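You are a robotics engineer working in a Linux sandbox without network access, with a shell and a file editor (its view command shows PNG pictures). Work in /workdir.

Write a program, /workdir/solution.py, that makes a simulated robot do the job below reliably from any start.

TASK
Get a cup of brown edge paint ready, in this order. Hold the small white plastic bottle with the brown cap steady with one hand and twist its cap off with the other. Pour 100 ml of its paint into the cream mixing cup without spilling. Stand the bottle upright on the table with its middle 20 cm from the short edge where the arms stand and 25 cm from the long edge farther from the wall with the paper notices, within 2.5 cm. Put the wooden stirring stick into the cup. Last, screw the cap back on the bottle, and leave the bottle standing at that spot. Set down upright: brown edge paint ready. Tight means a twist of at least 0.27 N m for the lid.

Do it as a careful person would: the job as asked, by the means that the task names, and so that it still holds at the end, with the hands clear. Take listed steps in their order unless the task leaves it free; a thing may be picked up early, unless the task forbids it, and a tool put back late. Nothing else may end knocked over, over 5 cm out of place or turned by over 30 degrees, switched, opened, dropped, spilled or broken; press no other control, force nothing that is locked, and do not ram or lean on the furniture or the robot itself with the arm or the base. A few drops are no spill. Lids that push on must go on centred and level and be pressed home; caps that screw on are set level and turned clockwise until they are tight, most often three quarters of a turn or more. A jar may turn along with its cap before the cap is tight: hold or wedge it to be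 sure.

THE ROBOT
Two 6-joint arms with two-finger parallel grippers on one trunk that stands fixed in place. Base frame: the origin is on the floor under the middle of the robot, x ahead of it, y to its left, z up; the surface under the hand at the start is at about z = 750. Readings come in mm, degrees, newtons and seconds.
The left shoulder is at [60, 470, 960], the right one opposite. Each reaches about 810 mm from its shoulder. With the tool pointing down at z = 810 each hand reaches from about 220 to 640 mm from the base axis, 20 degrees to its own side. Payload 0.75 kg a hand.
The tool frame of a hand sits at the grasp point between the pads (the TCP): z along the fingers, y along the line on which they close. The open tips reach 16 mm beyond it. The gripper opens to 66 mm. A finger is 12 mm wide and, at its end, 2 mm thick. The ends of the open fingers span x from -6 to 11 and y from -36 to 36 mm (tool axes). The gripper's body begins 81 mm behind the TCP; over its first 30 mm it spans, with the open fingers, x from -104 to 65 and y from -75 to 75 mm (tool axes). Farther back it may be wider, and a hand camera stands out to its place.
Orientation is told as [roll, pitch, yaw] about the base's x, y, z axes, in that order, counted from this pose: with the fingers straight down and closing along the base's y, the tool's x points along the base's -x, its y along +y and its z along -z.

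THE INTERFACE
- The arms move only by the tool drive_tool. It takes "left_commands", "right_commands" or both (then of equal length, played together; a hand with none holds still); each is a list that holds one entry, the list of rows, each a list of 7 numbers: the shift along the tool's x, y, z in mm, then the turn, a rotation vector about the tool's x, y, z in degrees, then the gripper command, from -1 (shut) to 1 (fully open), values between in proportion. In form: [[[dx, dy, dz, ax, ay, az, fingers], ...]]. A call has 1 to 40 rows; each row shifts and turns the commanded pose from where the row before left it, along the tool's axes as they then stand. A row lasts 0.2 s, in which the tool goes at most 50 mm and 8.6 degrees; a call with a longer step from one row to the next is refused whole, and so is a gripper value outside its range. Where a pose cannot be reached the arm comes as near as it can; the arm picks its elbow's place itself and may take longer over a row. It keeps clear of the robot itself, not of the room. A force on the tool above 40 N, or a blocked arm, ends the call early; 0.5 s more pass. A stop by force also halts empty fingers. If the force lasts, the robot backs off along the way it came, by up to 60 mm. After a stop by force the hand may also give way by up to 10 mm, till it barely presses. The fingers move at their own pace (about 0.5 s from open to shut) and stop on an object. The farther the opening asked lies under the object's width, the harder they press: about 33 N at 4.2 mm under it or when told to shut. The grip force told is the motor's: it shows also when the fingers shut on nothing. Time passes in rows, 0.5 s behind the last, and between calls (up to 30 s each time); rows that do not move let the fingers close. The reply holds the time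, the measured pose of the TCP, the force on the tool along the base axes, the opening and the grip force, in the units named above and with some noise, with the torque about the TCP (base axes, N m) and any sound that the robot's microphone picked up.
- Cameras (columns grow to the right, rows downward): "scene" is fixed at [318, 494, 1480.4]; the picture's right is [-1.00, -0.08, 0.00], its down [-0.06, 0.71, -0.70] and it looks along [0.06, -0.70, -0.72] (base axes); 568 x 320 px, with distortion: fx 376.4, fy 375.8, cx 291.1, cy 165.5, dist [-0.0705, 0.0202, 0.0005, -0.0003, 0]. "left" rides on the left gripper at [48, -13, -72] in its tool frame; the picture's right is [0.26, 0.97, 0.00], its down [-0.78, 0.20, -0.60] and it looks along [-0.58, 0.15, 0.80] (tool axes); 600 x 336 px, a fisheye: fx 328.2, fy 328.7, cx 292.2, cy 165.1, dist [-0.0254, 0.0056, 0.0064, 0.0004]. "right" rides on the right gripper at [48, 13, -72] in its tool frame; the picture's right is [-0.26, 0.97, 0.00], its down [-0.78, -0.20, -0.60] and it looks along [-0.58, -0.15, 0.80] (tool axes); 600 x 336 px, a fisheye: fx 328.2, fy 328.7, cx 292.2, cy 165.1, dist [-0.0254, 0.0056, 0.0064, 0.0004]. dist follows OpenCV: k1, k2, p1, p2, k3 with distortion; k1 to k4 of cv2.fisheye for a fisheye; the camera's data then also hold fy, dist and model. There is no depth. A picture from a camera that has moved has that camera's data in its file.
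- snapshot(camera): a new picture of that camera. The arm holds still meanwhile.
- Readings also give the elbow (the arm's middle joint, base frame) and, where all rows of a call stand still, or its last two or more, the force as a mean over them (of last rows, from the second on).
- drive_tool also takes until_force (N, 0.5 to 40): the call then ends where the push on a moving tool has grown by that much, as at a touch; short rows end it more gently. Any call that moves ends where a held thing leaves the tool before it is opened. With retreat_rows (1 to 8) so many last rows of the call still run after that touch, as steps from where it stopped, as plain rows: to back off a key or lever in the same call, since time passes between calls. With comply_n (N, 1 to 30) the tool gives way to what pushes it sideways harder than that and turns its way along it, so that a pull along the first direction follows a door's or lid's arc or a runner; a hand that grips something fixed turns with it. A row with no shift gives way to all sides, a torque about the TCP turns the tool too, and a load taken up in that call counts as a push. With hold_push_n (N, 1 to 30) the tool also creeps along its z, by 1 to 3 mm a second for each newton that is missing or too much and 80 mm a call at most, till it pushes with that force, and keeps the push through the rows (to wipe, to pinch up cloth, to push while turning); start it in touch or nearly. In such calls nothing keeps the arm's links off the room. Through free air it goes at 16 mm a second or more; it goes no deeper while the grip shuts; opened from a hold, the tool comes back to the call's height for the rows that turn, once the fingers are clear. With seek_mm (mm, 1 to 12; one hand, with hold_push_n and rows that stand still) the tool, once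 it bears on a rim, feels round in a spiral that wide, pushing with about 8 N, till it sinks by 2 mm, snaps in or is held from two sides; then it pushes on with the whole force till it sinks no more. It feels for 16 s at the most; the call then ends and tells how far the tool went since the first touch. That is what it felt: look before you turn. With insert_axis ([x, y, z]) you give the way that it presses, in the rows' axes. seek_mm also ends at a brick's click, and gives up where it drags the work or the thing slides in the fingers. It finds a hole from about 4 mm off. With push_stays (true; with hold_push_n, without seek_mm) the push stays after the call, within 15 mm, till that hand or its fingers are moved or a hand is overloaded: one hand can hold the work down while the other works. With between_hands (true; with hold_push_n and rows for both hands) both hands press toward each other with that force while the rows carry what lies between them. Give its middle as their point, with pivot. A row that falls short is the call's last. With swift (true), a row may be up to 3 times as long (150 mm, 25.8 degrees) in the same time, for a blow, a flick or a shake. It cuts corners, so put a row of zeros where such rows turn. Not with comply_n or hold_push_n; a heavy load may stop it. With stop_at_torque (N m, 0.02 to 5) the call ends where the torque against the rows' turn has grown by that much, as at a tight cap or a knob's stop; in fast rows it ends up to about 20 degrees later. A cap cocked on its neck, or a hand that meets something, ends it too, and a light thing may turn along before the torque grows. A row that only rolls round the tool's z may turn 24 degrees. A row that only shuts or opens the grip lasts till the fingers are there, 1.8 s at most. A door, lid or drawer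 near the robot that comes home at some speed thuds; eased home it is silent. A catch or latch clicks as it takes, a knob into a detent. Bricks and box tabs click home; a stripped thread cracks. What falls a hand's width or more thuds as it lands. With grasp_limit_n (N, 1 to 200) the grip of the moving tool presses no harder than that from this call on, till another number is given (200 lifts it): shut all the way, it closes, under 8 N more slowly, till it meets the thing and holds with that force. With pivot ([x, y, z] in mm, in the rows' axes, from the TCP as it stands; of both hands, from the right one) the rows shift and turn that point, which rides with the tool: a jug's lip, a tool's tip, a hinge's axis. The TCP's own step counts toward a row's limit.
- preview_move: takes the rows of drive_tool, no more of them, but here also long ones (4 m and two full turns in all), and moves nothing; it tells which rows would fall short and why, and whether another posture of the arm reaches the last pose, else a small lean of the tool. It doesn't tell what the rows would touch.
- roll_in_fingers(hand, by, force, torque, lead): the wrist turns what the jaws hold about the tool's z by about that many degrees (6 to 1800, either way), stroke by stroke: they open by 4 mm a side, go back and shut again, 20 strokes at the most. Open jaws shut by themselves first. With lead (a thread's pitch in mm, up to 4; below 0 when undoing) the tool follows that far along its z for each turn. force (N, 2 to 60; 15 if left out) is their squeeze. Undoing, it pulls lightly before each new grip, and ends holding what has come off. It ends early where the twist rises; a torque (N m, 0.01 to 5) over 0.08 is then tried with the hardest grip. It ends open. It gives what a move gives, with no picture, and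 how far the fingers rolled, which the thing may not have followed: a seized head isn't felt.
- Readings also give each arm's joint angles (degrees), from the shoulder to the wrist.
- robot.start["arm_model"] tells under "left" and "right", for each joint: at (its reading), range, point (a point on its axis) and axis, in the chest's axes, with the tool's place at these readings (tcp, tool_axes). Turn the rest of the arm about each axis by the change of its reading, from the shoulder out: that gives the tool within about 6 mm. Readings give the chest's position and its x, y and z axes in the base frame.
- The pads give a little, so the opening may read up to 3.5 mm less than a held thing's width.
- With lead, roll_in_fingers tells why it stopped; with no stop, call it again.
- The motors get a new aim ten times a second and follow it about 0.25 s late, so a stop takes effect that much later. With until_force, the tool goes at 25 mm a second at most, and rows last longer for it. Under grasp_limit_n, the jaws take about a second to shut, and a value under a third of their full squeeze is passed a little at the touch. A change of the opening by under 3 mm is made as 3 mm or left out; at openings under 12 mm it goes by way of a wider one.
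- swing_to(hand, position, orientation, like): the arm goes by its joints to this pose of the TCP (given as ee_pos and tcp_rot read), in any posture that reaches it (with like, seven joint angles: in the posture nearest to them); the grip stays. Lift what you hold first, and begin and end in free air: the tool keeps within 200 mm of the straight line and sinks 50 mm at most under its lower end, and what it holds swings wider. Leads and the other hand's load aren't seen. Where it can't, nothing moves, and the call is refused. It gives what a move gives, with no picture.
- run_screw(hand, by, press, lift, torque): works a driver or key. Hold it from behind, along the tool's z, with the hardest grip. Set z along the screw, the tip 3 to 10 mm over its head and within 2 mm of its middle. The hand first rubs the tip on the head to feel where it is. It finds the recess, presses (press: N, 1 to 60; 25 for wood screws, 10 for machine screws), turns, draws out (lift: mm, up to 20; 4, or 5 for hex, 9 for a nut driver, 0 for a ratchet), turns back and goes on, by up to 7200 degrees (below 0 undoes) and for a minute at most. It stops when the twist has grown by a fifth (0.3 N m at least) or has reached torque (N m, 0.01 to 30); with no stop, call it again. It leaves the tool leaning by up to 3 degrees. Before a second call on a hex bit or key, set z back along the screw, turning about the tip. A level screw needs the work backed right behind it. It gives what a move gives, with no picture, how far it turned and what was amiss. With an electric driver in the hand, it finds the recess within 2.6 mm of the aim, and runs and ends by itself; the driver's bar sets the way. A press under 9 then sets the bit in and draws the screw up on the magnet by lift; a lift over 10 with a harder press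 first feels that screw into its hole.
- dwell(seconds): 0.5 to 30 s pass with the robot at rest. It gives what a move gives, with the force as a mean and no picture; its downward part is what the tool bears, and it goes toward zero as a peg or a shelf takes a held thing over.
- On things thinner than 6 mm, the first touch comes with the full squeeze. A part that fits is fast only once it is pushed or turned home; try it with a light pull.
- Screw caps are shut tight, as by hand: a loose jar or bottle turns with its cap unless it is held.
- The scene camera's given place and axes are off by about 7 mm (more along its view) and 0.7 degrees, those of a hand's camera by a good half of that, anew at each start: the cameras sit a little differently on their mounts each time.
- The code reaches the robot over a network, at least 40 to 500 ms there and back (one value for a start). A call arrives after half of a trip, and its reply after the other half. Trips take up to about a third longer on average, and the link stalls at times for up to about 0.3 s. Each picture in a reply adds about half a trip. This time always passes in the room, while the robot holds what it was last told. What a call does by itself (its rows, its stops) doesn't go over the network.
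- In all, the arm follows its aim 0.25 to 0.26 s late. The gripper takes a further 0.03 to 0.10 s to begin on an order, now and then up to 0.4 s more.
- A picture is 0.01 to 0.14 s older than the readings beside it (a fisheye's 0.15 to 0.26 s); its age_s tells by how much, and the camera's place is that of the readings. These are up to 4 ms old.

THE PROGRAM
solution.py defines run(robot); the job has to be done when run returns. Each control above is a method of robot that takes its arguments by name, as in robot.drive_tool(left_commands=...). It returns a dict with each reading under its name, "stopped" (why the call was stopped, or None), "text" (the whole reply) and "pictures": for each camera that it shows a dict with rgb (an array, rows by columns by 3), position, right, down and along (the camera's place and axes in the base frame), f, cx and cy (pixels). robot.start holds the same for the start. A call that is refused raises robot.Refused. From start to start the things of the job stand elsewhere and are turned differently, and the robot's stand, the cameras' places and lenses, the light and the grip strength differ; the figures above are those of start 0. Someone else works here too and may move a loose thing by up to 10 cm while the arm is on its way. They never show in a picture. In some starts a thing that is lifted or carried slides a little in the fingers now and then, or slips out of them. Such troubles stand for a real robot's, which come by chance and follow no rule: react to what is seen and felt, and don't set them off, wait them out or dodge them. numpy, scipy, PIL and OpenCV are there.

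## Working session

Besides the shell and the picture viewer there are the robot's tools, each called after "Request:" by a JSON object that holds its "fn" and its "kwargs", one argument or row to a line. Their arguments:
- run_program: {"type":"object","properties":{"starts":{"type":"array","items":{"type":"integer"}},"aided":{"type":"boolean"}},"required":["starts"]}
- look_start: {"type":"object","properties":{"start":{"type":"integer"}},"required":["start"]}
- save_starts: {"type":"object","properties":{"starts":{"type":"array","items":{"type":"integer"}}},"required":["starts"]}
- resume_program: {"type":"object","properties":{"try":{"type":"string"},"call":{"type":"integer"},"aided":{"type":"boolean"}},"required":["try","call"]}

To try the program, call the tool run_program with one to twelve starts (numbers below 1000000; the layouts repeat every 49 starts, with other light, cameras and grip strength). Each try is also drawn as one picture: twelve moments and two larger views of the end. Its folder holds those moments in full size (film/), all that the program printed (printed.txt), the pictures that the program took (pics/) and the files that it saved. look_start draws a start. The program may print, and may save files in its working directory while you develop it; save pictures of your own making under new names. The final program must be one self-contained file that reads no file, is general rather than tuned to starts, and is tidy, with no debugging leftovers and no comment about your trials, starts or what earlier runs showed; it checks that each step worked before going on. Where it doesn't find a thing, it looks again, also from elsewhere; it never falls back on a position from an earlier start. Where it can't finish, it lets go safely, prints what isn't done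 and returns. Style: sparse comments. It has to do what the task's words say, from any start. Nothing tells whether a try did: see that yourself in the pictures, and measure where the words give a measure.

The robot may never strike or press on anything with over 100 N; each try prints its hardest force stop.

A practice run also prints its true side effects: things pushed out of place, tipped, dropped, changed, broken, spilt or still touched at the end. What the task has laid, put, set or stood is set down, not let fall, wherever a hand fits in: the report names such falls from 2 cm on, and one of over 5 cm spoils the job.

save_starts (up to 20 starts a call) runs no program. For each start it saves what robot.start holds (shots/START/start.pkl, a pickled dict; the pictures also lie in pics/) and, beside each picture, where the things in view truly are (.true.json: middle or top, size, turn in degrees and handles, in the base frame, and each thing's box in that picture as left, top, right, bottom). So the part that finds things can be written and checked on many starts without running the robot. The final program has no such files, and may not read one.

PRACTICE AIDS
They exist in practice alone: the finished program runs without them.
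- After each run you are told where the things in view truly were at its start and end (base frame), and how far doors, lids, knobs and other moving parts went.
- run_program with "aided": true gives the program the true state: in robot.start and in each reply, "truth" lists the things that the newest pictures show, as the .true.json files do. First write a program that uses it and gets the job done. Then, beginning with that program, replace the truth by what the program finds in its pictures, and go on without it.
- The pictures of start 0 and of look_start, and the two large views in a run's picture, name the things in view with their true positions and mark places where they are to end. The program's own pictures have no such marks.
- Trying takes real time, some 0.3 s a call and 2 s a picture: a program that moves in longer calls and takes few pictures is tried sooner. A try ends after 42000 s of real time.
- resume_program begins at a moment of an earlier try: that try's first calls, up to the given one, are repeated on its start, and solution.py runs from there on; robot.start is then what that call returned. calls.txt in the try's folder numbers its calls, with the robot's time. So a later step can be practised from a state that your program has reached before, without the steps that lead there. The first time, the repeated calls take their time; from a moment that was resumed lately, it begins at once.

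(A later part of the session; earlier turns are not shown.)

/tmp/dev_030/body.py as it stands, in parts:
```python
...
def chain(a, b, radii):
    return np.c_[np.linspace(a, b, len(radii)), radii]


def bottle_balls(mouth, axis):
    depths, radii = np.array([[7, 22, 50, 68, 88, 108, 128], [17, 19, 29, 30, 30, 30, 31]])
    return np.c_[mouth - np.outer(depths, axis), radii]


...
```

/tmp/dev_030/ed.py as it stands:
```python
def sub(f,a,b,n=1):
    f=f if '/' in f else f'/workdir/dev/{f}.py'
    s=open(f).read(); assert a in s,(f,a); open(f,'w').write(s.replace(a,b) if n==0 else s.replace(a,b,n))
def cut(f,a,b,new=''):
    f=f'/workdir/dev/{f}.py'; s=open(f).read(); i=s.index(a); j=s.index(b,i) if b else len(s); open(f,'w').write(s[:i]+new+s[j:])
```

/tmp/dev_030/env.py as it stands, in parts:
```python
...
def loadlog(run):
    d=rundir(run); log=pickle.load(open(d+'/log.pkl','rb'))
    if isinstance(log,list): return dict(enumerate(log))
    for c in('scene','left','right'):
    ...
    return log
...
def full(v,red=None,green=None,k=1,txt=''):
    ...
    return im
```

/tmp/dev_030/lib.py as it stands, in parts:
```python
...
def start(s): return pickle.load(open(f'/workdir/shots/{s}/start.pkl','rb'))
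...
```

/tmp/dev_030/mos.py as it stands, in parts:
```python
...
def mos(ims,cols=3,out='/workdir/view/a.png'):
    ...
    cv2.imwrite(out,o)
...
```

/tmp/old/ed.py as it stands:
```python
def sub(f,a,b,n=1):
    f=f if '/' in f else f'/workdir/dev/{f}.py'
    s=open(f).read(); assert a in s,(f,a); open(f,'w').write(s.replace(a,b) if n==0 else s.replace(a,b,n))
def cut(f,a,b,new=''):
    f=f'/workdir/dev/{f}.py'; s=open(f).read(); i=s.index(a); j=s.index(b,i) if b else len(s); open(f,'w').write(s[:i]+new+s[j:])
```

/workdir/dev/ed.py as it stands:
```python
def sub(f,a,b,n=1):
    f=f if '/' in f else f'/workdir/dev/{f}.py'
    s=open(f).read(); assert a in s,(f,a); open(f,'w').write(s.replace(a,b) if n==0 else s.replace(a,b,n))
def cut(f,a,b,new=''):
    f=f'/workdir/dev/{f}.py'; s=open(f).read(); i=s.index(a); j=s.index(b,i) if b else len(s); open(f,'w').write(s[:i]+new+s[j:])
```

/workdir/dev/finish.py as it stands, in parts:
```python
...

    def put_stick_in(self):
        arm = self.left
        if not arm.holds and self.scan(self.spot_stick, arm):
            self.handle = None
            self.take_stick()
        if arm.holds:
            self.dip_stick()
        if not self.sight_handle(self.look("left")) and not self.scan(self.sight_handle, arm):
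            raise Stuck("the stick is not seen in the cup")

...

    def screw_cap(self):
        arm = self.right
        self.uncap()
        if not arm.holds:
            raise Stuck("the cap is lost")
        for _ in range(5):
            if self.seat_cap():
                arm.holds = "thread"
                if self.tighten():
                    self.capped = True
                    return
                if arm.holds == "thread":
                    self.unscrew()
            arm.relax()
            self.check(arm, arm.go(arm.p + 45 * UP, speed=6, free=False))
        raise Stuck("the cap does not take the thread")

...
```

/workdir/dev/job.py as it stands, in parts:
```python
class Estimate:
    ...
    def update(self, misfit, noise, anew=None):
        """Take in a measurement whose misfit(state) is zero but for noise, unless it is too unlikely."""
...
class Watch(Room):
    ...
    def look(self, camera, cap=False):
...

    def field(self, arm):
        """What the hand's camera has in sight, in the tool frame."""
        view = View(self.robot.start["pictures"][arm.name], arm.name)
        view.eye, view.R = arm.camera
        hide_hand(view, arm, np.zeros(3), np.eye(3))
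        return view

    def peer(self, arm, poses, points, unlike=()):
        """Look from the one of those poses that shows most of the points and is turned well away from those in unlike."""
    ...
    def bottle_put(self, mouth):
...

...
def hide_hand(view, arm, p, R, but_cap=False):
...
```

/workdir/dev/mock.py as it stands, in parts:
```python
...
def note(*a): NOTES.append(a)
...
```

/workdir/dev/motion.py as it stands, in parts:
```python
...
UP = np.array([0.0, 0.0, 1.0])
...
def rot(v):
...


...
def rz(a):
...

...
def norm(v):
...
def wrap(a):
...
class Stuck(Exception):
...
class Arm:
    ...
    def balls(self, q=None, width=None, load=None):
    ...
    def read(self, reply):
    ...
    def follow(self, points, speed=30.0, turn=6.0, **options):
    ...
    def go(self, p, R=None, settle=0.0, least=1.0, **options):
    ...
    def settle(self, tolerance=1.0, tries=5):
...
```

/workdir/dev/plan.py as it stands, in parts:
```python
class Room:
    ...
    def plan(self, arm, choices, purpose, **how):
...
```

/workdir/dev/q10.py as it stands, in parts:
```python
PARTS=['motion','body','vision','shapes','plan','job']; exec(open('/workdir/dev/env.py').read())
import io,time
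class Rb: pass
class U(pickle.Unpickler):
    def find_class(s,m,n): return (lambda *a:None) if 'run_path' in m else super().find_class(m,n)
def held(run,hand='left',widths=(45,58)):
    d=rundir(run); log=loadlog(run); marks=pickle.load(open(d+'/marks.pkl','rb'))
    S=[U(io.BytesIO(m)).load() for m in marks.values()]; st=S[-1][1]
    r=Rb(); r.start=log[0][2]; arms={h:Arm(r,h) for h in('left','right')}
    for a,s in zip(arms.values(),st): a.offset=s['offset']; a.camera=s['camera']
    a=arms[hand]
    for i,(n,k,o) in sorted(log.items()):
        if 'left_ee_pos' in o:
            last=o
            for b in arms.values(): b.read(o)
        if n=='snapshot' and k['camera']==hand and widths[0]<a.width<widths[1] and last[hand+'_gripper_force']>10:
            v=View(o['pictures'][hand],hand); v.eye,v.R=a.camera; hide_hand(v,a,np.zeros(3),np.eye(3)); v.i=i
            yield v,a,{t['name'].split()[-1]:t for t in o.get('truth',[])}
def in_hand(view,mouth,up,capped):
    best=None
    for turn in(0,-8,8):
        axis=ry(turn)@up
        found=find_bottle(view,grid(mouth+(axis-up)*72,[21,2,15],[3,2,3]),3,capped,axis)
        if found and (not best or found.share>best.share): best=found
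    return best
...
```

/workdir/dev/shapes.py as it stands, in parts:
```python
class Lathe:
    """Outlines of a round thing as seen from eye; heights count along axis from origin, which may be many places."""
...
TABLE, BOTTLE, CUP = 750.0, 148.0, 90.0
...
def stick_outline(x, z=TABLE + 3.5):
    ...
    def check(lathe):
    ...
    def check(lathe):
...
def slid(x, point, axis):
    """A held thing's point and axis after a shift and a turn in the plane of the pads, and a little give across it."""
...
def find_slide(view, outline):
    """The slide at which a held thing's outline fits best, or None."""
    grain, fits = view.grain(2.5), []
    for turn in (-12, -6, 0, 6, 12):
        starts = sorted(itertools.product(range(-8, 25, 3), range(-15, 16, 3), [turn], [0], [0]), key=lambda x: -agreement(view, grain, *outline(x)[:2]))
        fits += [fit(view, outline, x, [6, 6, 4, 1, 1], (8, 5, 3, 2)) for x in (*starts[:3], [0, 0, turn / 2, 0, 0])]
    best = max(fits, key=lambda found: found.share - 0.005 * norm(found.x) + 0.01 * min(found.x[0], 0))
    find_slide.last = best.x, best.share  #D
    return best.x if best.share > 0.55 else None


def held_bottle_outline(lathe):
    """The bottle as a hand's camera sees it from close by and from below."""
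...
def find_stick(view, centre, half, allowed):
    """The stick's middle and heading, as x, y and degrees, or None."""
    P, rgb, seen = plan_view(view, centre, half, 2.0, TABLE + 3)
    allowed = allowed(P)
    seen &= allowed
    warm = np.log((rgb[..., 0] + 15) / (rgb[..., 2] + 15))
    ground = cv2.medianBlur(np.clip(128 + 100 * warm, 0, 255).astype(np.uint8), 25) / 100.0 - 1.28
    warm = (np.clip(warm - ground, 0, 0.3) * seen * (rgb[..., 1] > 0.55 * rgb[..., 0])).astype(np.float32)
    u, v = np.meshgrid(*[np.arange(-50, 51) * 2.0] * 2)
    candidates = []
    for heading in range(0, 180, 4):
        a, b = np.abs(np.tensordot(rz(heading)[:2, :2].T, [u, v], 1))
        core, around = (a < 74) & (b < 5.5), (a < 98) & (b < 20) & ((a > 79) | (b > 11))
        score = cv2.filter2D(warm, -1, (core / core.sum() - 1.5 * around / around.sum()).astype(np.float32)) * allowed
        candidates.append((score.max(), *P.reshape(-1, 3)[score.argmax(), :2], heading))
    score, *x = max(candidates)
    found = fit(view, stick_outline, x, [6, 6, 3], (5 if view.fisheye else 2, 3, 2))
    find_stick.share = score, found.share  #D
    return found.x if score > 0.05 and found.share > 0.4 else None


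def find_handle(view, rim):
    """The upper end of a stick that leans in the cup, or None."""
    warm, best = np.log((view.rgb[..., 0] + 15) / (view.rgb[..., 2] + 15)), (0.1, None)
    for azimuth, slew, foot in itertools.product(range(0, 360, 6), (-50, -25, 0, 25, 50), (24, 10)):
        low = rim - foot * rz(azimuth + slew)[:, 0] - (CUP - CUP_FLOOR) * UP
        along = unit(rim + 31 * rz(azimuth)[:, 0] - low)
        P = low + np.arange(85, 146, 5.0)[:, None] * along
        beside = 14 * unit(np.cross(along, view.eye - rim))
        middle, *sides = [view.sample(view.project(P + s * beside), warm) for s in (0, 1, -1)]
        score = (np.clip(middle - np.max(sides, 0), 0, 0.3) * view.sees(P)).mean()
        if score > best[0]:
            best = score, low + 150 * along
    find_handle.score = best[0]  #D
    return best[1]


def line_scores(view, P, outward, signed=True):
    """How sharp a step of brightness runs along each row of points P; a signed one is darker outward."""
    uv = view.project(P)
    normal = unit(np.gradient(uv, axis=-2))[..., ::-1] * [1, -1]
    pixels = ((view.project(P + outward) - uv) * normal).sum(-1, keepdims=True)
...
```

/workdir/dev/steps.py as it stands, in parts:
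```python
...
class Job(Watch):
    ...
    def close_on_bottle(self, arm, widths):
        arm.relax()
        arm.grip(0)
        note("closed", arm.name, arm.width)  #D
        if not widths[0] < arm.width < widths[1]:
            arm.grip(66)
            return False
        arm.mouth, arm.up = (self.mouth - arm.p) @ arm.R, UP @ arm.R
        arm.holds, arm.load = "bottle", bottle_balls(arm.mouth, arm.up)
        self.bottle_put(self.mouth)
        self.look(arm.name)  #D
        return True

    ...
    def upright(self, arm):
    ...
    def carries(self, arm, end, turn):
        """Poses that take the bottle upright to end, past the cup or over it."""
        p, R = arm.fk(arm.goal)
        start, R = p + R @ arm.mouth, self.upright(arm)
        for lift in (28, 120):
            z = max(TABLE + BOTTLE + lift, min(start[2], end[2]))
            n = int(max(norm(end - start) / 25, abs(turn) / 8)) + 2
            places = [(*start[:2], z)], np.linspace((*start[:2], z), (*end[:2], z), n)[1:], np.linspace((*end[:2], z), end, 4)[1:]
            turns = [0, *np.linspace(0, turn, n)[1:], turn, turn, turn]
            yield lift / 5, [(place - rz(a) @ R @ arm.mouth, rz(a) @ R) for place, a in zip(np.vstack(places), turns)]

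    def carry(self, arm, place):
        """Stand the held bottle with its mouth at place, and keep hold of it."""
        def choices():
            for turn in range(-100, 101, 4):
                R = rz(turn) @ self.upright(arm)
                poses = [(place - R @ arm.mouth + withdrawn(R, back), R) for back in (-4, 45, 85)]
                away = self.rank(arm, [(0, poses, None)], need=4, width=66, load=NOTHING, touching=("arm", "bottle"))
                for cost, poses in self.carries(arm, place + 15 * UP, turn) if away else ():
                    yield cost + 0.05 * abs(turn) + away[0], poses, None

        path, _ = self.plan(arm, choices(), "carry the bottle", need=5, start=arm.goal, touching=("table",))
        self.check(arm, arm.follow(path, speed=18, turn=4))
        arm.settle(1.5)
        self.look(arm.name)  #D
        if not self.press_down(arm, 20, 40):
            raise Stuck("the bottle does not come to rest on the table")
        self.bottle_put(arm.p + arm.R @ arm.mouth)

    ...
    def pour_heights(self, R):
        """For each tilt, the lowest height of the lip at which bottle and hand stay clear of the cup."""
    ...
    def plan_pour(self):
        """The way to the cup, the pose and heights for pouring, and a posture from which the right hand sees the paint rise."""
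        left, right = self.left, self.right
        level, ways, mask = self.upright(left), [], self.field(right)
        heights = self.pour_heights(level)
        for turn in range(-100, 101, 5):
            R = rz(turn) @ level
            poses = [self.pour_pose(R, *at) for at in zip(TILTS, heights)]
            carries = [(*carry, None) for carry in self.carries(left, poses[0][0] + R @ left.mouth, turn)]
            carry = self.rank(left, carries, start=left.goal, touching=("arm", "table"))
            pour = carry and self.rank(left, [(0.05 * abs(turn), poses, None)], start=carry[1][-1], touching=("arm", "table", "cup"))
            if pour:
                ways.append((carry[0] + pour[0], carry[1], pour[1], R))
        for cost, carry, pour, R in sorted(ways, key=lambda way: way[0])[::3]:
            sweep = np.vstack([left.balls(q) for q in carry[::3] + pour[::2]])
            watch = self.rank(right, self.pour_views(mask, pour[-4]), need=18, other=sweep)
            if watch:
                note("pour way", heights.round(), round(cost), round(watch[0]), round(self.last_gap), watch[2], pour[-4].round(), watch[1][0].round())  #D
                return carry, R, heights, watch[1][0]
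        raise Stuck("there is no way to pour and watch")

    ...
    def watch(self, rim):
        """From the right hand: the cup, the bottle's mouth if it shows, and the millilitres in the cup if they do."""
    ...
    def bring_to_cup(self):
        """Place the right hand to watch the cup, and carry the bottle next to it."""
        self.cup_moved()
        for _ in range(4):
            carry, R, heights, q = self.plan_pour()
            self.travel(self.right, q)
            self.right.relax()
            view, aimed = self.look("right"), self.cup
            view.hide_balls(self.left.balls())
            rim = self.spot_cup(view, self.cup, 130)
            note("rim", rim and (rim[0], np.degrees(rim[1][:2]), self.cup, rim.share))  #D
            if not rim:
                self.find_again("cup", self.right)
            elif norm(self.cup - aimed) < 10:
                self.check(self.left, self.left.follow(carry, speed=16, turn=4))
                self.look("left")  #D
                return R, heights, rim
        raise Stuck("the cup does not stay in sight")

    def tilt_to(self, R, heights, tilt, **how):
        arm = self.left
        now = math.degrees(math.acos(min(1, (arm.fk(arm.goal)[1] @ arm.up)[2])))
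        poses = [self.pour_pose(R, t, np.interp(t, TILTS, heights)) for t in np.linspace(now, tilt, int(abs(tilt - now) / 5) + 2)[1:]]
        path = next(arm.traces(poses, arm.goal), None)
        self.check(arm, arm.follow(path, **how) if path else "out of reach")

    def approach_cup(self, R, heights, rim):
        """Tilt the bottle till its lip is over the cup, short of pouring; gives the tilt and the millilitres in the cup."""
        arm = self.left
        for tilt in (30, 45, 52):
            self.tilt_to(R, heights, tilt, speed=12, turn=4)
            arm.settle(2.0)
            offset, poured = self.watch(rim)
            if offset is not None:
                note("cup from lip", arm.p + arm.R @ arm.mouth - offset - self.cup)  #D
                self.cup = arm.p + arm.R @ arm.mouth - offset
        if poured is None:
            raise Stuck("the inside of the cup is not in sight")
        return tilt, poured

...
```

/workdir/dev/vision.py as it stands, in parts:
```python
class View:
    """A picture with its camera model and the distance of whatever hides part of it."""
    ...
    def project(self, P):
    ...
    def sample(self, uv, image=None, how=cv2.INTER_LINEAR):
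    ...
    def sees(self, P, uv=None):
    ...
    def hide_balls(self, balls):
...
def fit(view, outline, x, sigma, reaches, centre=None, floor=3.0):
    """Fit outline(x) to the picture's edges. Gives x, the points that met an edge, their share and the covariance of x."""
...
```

```bash
cd /workdir; cat > /tmp/e3.py <<'EOF'
import sys; sys.path.insert(0,'/workdir/dev')
from ed import *
sub('shapes','[6, 6, 4, 1, 1]','[6, 6, 4, 1, 2]')
sub('job','''    def field(self, arm):
        """What the hand's camera has in sight, in the tool frame."""
        view = View(self.robot.start["pictures"][arm.name], arm.name)
        view.eye, view.R = arm.camera
        hide_hand(view, arm, np.zeros(3), np.eye(3))
        return view

''','''    def own_view(self, arm):
        """A new picture of the hand's camera, in the tool frame."""
        view = View(self.robot.snapshot(camera=arm.name)["pictures"][arm.name], arm.name)
        view.eye, view.R = arm.camera
        return view

    def field(self, arm):
        """What the hand's camera has in sight, in the tool frame."""
        view = View(self.robot.start["pictures"][arm.name], arm.name)
        view.eye, view.R = arm.camera
        hide_hand(view, arm, np.zeros(3), np.eye(3))
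        return view

    def bottle_slid(self):
        """Measure how the bottle lies in the left hand, and tell whether that has changed."""
        arm, view = self.left, self.own_view(self.left)
        if arm.width < 40:
            raise Stuck("the bottle has slipped out of the hand")
        x = find_slide(view, lambda x: held_bottle_outline(Lathe(*slid(x, arm.mouth, arm.up), view.eye)))
        note("bottle in hand", *find_slide.last, arm.mouth)  #D
        if x is None or norm(x) < 5.5:
            return False
        arm.mouth, arm.up = slid(x, arm.mouth, arm.up)
        arm.load = bottle_balls(arm.mouth, arm.up)
        return True

''')
sub('steps','for lift in (28, 120):','for lift in (34, 126):')
sub('steps','''        path, _ = self.plan(arm, choices(), "carry the bottle", need=5, start=arm.goal, touching=("table",))
        self.check(arm, arm.follow(path, speed=18, turn=4))
        arm.settle(1.5)
        self.look(arm.name)  #D
''','''        path, _ = self.plan(arm, choices(), "carry the bottle", need=5, start=arm.goal, touching=("table",))
        self.check(arm, arm.follow(path[:-1], speed=18, turn=4))
        if arm is self.left:
            self.bottle_slid()
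        R = self.upright(arm)
        self.check(arm, arm.go(place + 15 * UP - R @ arm.mouth, R, speed=10, turn=4, settle=1.5))
''')
sub('steps','''        self.bottle_put(self.mouth)
        self.look(arm.name)  #D
''','''        self.bottle_put(self.mouth)
''')
sub('steps','return carry, R, heights, watch[1][0]','return carry, R, watch[1][0]')
sub('steps','the pose and heights for pouring, and','the pose for pouring, and')
sub('steps','carry, R, heights, q = self.plan_pour()','carry, R, q = self.plan_pour()')
sub('steps','''                self.look("left")  #D
                return R, heights, rim''','''                self.bottle_slid()
                return R, rim''')
sub('steps','''    def tilt_to(self, R, heights, tilt, **how):
        arm = self.left
''','''    def tilt_to(self, R, tilt, **how):
        arm, heights = self.left, self.pour_heights(R)
''')
sub('steps','R, heights, rim','R, rim',0)
sub('steps','tilt_to(R, heights, ','tilt_to(R, ',0)
sub('steps','''            arm.settle(2.0)
            offset, poured''','''            if self.bottle_slid():
                self.tilt_to(R, tilt, speed=8, turn=4)
            arm.settle(2.0)
            offset, poured''')
sub('steps','''            self.tilt_to(R, 0, speed=14, turn=4)
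''','''            self.tilt_to(R, 0, speed=14, turn=4)
        self.bottle_slid()
''')
EOF
python /tmp/e3.py; grep -n "heights" dev/steps.py | head -20
cat > /tmp/cache2.py <<'EOF'
src=open('/workdir/dev/q10.py').read().split("def in_hand")[0]; exec(src)
for key,hand,w,f in (('stick','left',(9,17),'/tmp/held_stick.pkl'),('lid','right',(28,36),'/tmp/held_cap.pkl')):
  out=[]
  for d in sorted(glob.glob('/workdir/runs/03[02]_*')+glob.glob('/workdir/runs/02[89]_*')):
    try:
        for v,a,T in held(os.path.basename(d),hand,w):
            if key in T: out.append((os.path.basename(d)[9:],v.__dict__,a.R.copy(),(np.array(T[key]['centre'])-a.p)@a.R,T[key]))
    except Exception as e: print(d,repr(e)[:80])
  pickle.dump(out,open(f,'wb')); print(len(out))
out=pickle.load(open('/tmp/held_stick.pkl','rb')); ims=[]
for name,d,R,c,t in out[::2]:
    v=View.__new__(View); v.__dict__.update(d); ims.append(full(v,txt=name)); print(name,v.i,c.round(),end=' | ')
print(t); mos(ims[-9:],3)
EOF
python /tmp/cache2.py
```

```text
326:    def pour_heights(self, R):
328:        balls, heights = np.vstack([hand_balls(self.left.width, 1), self.left.load]), []
333:            heights.append(high)
334:        return np.maximum.accumulate(heights[::-1])[::-1]
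340:        heights = self.pour_heights(level)
343:            poses = [self.pour_pose(R, *at) for at in zip(TILTS, heights)]
353:                note("pour way", heights.round(), round(cost), round(watch[0]), round(self.last_gap), watch[2], pour[-4].round(), watch[1][0].round())  #D
411:        arm, heights = self.left, self.pour_heights(R)
413:        poses = [self.pour_pose(R, t, np.interp(t, TILTS, heights)) for t in np.linspace(now, tilt, int(abs(tilt - now) / 5) + 2)[1:]]bash:  9327 Killed                     python /tmp/cache2.py
```

View /workdir/view/a.png

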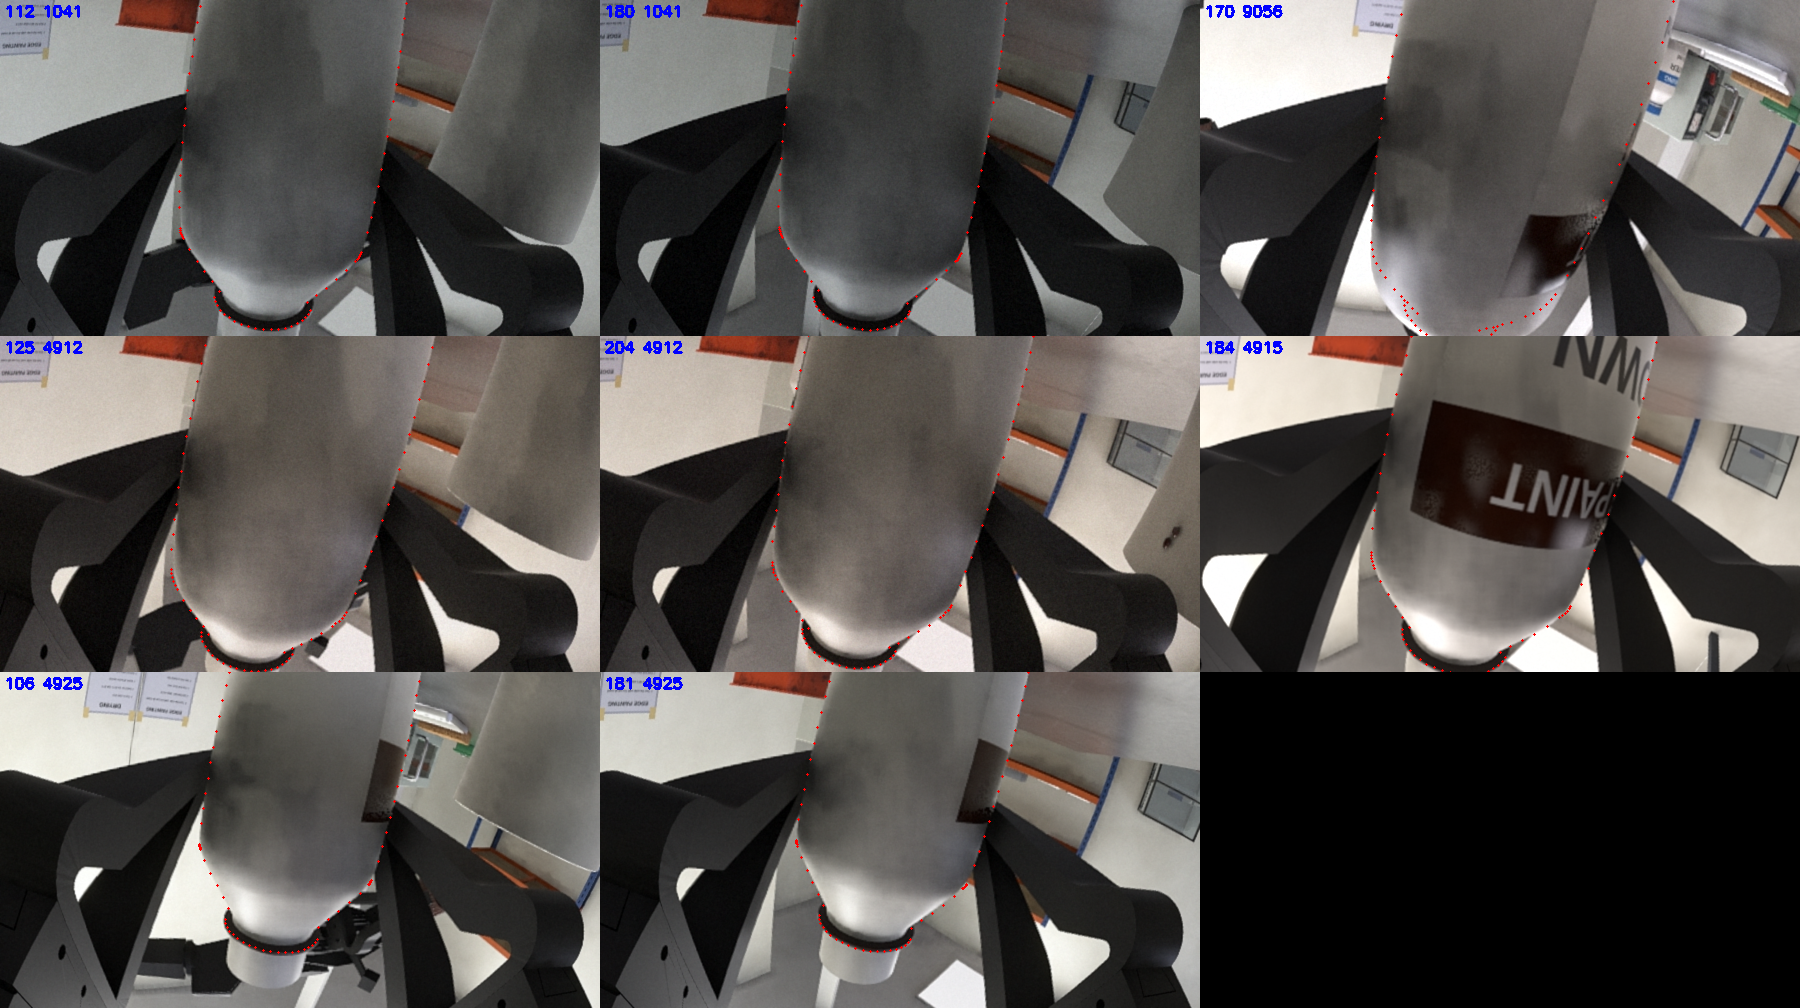

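```bash
cd /workdir; free -m | head -2; df -h /workdir /tmp | tail -2; cat > /tmp/cache2.py <<'EOF'
src=open('/workdir/dev/q10.py').read().split("def in_hand")[0]; exec(src)
key,hand,w,f={'s':('stick','left',(9,17),'/tmp/held_stick.pkl'),'c':('lid','right',(28,36),'/tmp/held_cap.pkl')}[sys.argv[1]]
out=[]
for d in sorted(glob.glob('/workdir/runs/03[02]_*')+glob.glob('/workdir/runs/02[89]_*')):
    try:
        got=[(os.path.basename(d)[9:],{**v.__dict__,'rgb':v.rgb.astype(np.uint8),'grey':None,'depth':None},a.R.copy(),(np.array(T[key]['centre'])-a.p)@a.R,T[key],a.width) for v,a,T in held(os.path.basename(d),hand,w) if key in T]
        out+=got if key=='stick' else got[:2]+got[-5:]
    except Exception as e: print(d,repr(e)[:80])
pickle.dump(out,open(f,'wb')); print(len(out))
ims=[]
for name,d,R,c,t,w in out[::2] if key=='stick' else []:
    v=View.__new__(View); v.__dict__.update(d); ims.append(full(v,txt=name)); print(name,v.i,c.round(),end=' | ')
if ims: print(t); mos(ims[-9:],3)
EOF
python /tmp/cache2.py s;python /tmp/cache2.py c
```

```text
               total        used        free      shared  buff/cache   available
Mem:            3984         262        3807          13          76        3722
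/dev/vda        252G  4.4G   77G   6% /
/dev/vda        252G  4.4G   77G   6% /
32
10036 218 [-42.  -0.  41.] | 2042 308 [-15.   4.  35.] | 3058 249 [-56.   4.  19.] | 4007 210 [-46.  -1.  34.] | 5019 230 [-47.  -4.  39.] | 6073 202 [-40.  -0.  51.] | 7011 195 [-46.   3.  23.] | 8029 230 [ 5. -2. 10.] | 9056 197 [-48.  -3.  13.] | 4909 226 [-44.   4.  35.] | 4912 245 [-49.  -0.  14.] | 4915 225 [-51.  -8.  16.] | 4925 271 [-47.   1.  16.] | 4928 319 [-47.   5.  22.] | 4933 290 [ 2.  3. 24.] | 4944 218 [-50.  -3.  34.] | {'name': 'stirring stick', 'centre': [558.0, -76.0, 952.0], 'size': [150.0, 14.0, 4.0], 'yaw': -29.0, 'tilt': 83, 'foot_top_z': [877.0, 1027.0]}
139
```

View /workdir/view/a.png

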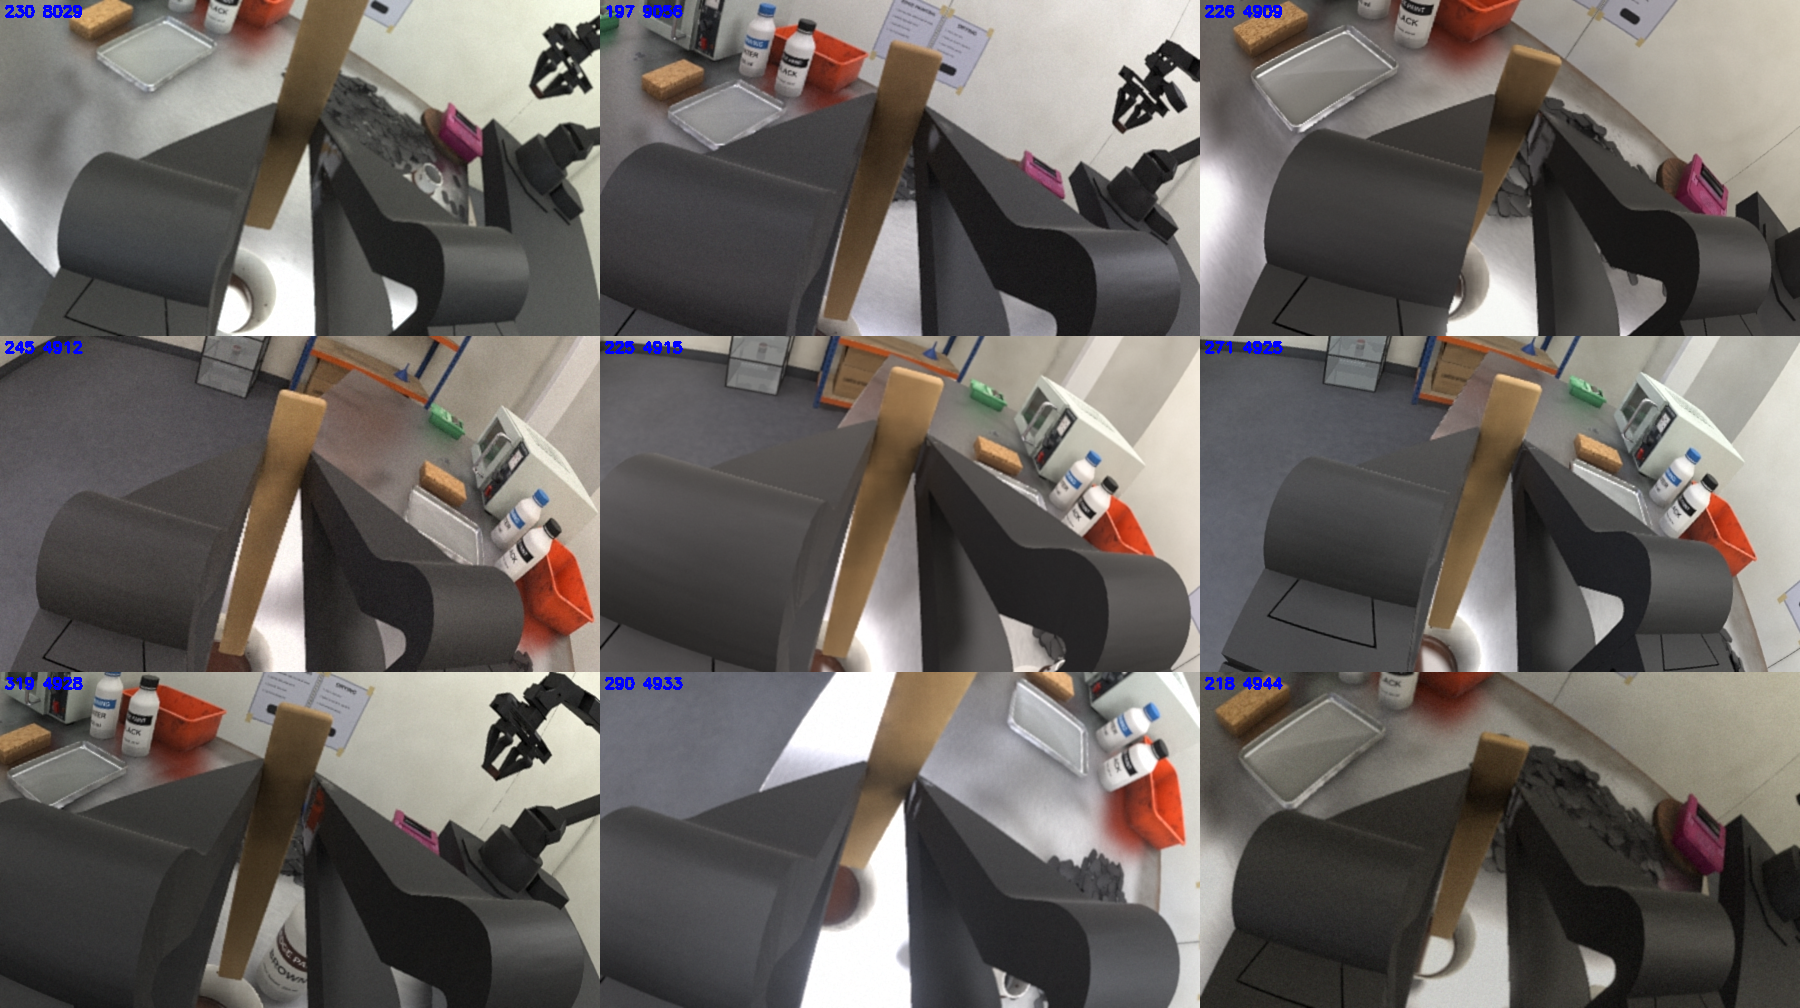

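```bash
cd /workdir; cat > /tmp/cache3.py <<'EOF'
src=open('/workdir/dev/q10.py').read().split("def held")[0]; exec(src)
out=[]
for d in sorted(glob.glob('/workdir/runs/03[02]_*')+glob.glob('/workdir/runs/02[89]_*')):
    run=os.path.basename(d)
    try:
        log=loadlog(run); marks=pickle.load(open(d+'/marks.pkl','rb')); M={k:U(io.BytesIO(m)).load() for k,m in marks.items()}
        J,st,n0=M['put_stick_in']; n1=M['screw_cap'][2] if 'screw_cap' in M else 10**6
    except Exception as e: print(run,repr(e)[:60]); continue
    r=Rb(); r.start=log[0][2]; arms={h:Arm(r,h) for h in('left','right')}
    for a,s in zip(arms.values(),st): a.offset=s['offset']; a.camera=s['camera']
    a=arms['left']; K=J['known']
    for i,(n,k,o) in sorted(log.items()):
        if 'left_ee_pos' in o:
            for b in arms.values(): b.read(o)
        if n=='snapshot' and n0<i<n1:
            T={t['name'].split()[-1]:t for t in o.get('truth',[])}; c=k['camera']
            if 'stick' not in T or T['stick']['centre'][2]>756 or c=='right': continue
            v=View(o['pictures'][c],c)
            if c=='left': v.eye,v.R=a.p+a.R@a.camera[0],a.camera[1]@a.R.T; hide_hand(v,a,a.p,a.R)
            else:
                e=K['x'][K['part']['scene']]; v.eye,v.R=J['scene'][0]+e[:3],J['scene'][1]@rot(e[3:])
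                for b in arms.values(): v.hide_balls(b.balls())
            v.hide_balls(bottle_balls(J['mouth'],UP)); v.hide_balls(chain(J['cup'] - 15 * UP, J['cup'] - 65 * UP, [36, 33, 30]))
            v.i=i; out.append((run[9:],{**v.__dict__,'rgb':v.rgb.astype(np.uint8),'grey':None,'depth':v.depth.astype(np.float16)},np.r_[T['stick']['centre'][:2],T['stick']['yaw']],a.p[2],K['x'][K['part']['table']]))
pickle.dump(out,open('/tmp/sticks.pkl','wb')); print(len(out))
EOF
python /tmp/cache3.py
cat > dev/q12.py <<'EOF'
PARTS=['motion','body','vision','shapes']; exec(open('/workdir/dev/env.py').read())
ims=[];E=[]
for name,d,T,z,tab in pickle.load(open('/tmp/sticks.pkl','rb')):
    v=View.__new__(View); v.__dict__.update(d); v.rgb=v.rgb.astype(np.float32); v.depth=v.depth.astype(np.float32)
    def on(P):
        u,w=np.moveaxis((P-[*tab[:2],750])@rz(tab[2]),-1,0)[:2]; return (u>0)&(w<0)&(w>-600)
    x=find_stick(v,T if v.fisheye else (450,-30),120 if v.fisheye else 380,on)
    e=None if x is None else np.r_[((x-T)@rz(T[2]))[:2],wrap(2*(x[2]-T[2]))/2]
    if e is not None: E.append(e)
    if e is None or abs(e[0])>8:
        print(name,v.i,v.camera,round(z),e,np.array(find_stick.share))
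        ims.append(cv2.resize(full(v,None if x is None else stick_outline(x)[0],stick_outline(T)[0],txt=name),(600,336)))
print(len(E),np.percentile(np.abs(E),[50,90],axis=0))
if ims: mos(ims[:6],3)
EOF
python dev/q12.py
```

```text
028_start7 KeyError('put_stick_in')
029_start2 KeyError('put_stick_in')
030_start10036 KeyError('put_stick_in')
030_start1041 KeyError('put_stick_in')
030_start2042 KeyError('put_stick_in')
030_start3058 KeyError('put_stick_in')
030_start4007 KeyError('put_stick_in')
030_start5019 KeyError('put_stick_in')
030_start6073 KeyError('put_stick_in')
030_start7011 KeyError('put_stick_in')
030_start8029 KeyError('put_stick_in')
030_start9056 KeyError('put_stick_in')
40
4909 193 scene 852 None [0.06 0.37]
4909 197 left 1030 [ 9.58 -1.34  0.96] [0.25 0.94]
4915 191 scene 860 [84.88  3.24  3.8 ] [0.07 0.59]
4915 196 left 860 [30.31  1.71 -1.19] [0.08 0.49]
4925 226 scene 849 [26.58 -2.91  0.46] [0.13 0.59]
4928 299 scene 852 [-30.91  -4.05   0.08] [0.2  0.81]
4928 304 left 854 [-10.06  -4.76   0.79] [0.24 0.84]
4933 262 scene 852 [16.36  3.23 -1.17] [0.17 0.73]
4933 270 left 857 [-51.86   3.83  -0.21] [0.14 0.52]
4933 277 left 795 [-41.62   4.21  -0.33] [0.2  0.62]
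4936 204 scene 852 None [0.01 0.57]
4936 212 left 855 [-27.26  -2.21   0.48] [0.16 0.74]
4936 223 left 859 [-33.54  -1.9    0.62] [0.14 0.71]
4936 230 left 796 None [0.22 0.29]
37 [[ 4.19  2.96  0.56]
 [31.96  4.13  1.15]]
```

View /workdir/view/a.png

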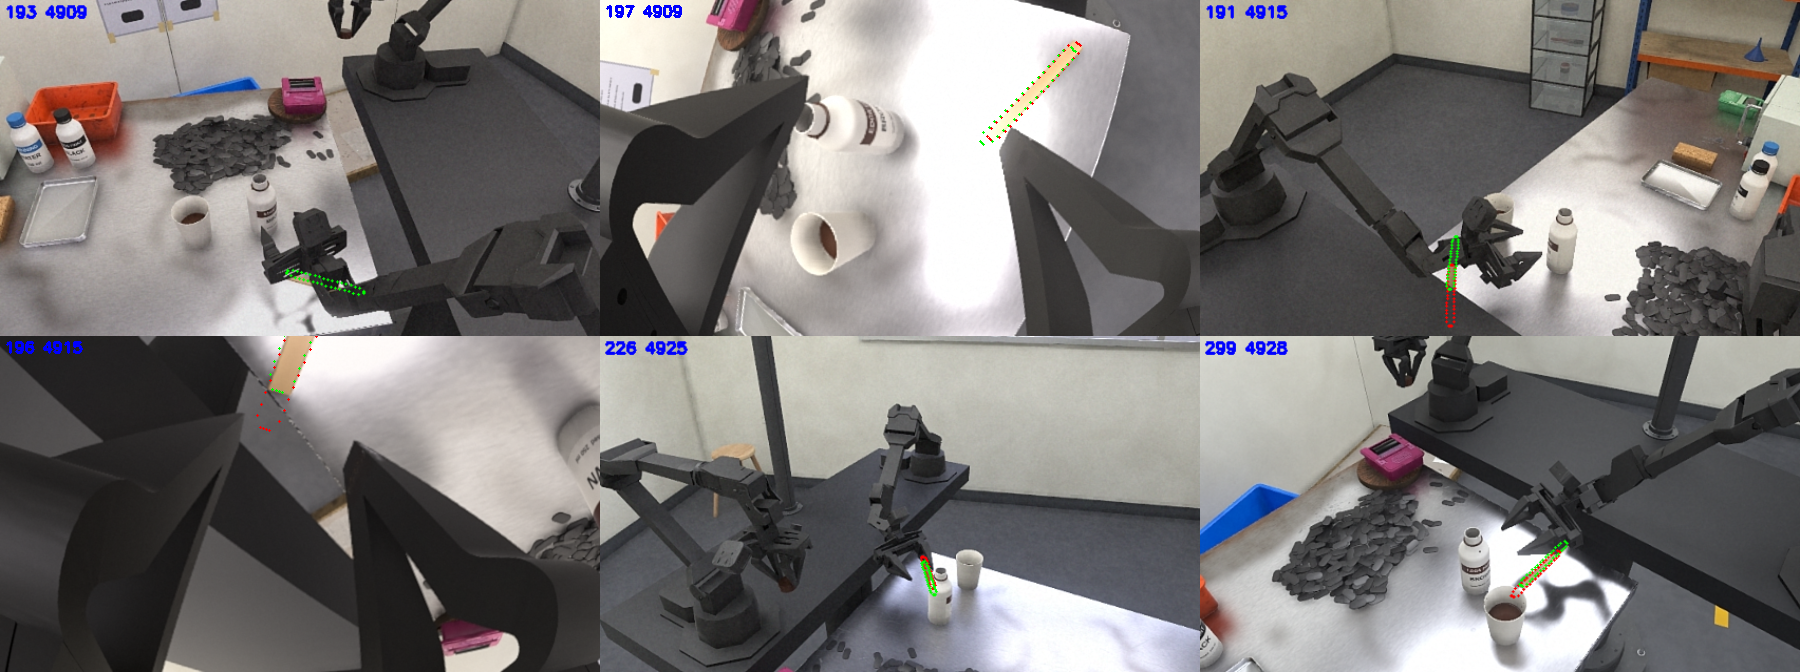

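```bash
cd /workdir; cat > /tmp/e4.py <<'EOF'
import sys; sys.path.insert(0,'/workdir/dev')
from ed import *
cut('shapes','''    score, *x = max(candidates)''','def find_handle(','''    score, *x = max(candidates)
    x = fit(view, stick_outline, x, [6, 6, 3], (5 if view.fisheye else 2, 3)).x
    middle, along = np.array([*x[:2], TABLE + 3]), rz(x[2])[:, 0]
    x[:2] += stick_shift(view, middle, along, rz(x[2])[:, 1], (centre[:2] - x[:2]) @ along[:2]) * along[:2]
    found = fit(view, stick_outline, x, [6, 6, 3], (3, 2))
    find_stick.share = score, found.share  #D
    return found.x if score > 0.05 and found.share > 0.3 else None


def warmth(view):
    return np.log((view.rgb[..., 0] + 15) / (view.rgb[..., 2] + 15))


def stick_shift(view, middle, along, side, guess):
    """Where the stick lies along its line; one end in sight is enough to tell."""
    t = np.arange(-180, 181, 2.0)
    P = middle + t[:, None] * along
    centre, *sides = [view.sample(view.project(P + s * side), cv2.GaussianBlur(warmth(view), (0, 0), 1)) for s in (0, 13, -13)]
    seen = view.sees(P)
    excess = centre - np.min(sides, 0)
    typical = np.percentile(excess[seen & (np.abs(t) < 75)], 75) if (seen & (np.abs(t) < 75)).any() else 1
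    evidence = np.clip(excess / max(0.25 * typical, 0.03) - 1, -1, 1) * seen
    return max(t[40:-40], key=lambda shift: evidence[np.abs(t - shift) < 75].sum() - 0.02 * abs(shift - guess))


''')
sub('shapes','warm, best = np.log((view.rgb[..., 0] + 15) / (view.rgb[..., 2] + 15)), (0.1, None)','warm, best = warmth(view), (0.1, None)')
sub('q12','find_stick(v,T if v.fisheye else (450,-30)','find_stick(v,T+[15,15,0] if v.fisheye else np.array((450,-30))')
EOF
python /tmp/e4.py; python dev/q12.py
```

```text
4909 193 scene 852 [-48.64  -9.99   0.54] [0.06 0.41]
4909 197 left 1030 [ 9.6  -1.36  0.98] [0.25 0.94]
4915 198 scene 1008 [8.49 1.09 0.37] [0.28 0.95]
4925 226 scene 849 [-15.43  -3.08   0.24] [0.13 0.59]
4933 262 scene 852 [22.37  3.19 -1.22] [0.17 0.75]
4936 204 scene 852 None [0.01 0.6 ]
4936 223 left 859 [-8.34 -1.72  0.53] [0.14 0.75]
39 [[3.14 2.96 0.53]
 [8.71 4.18 1.2 ]]
```

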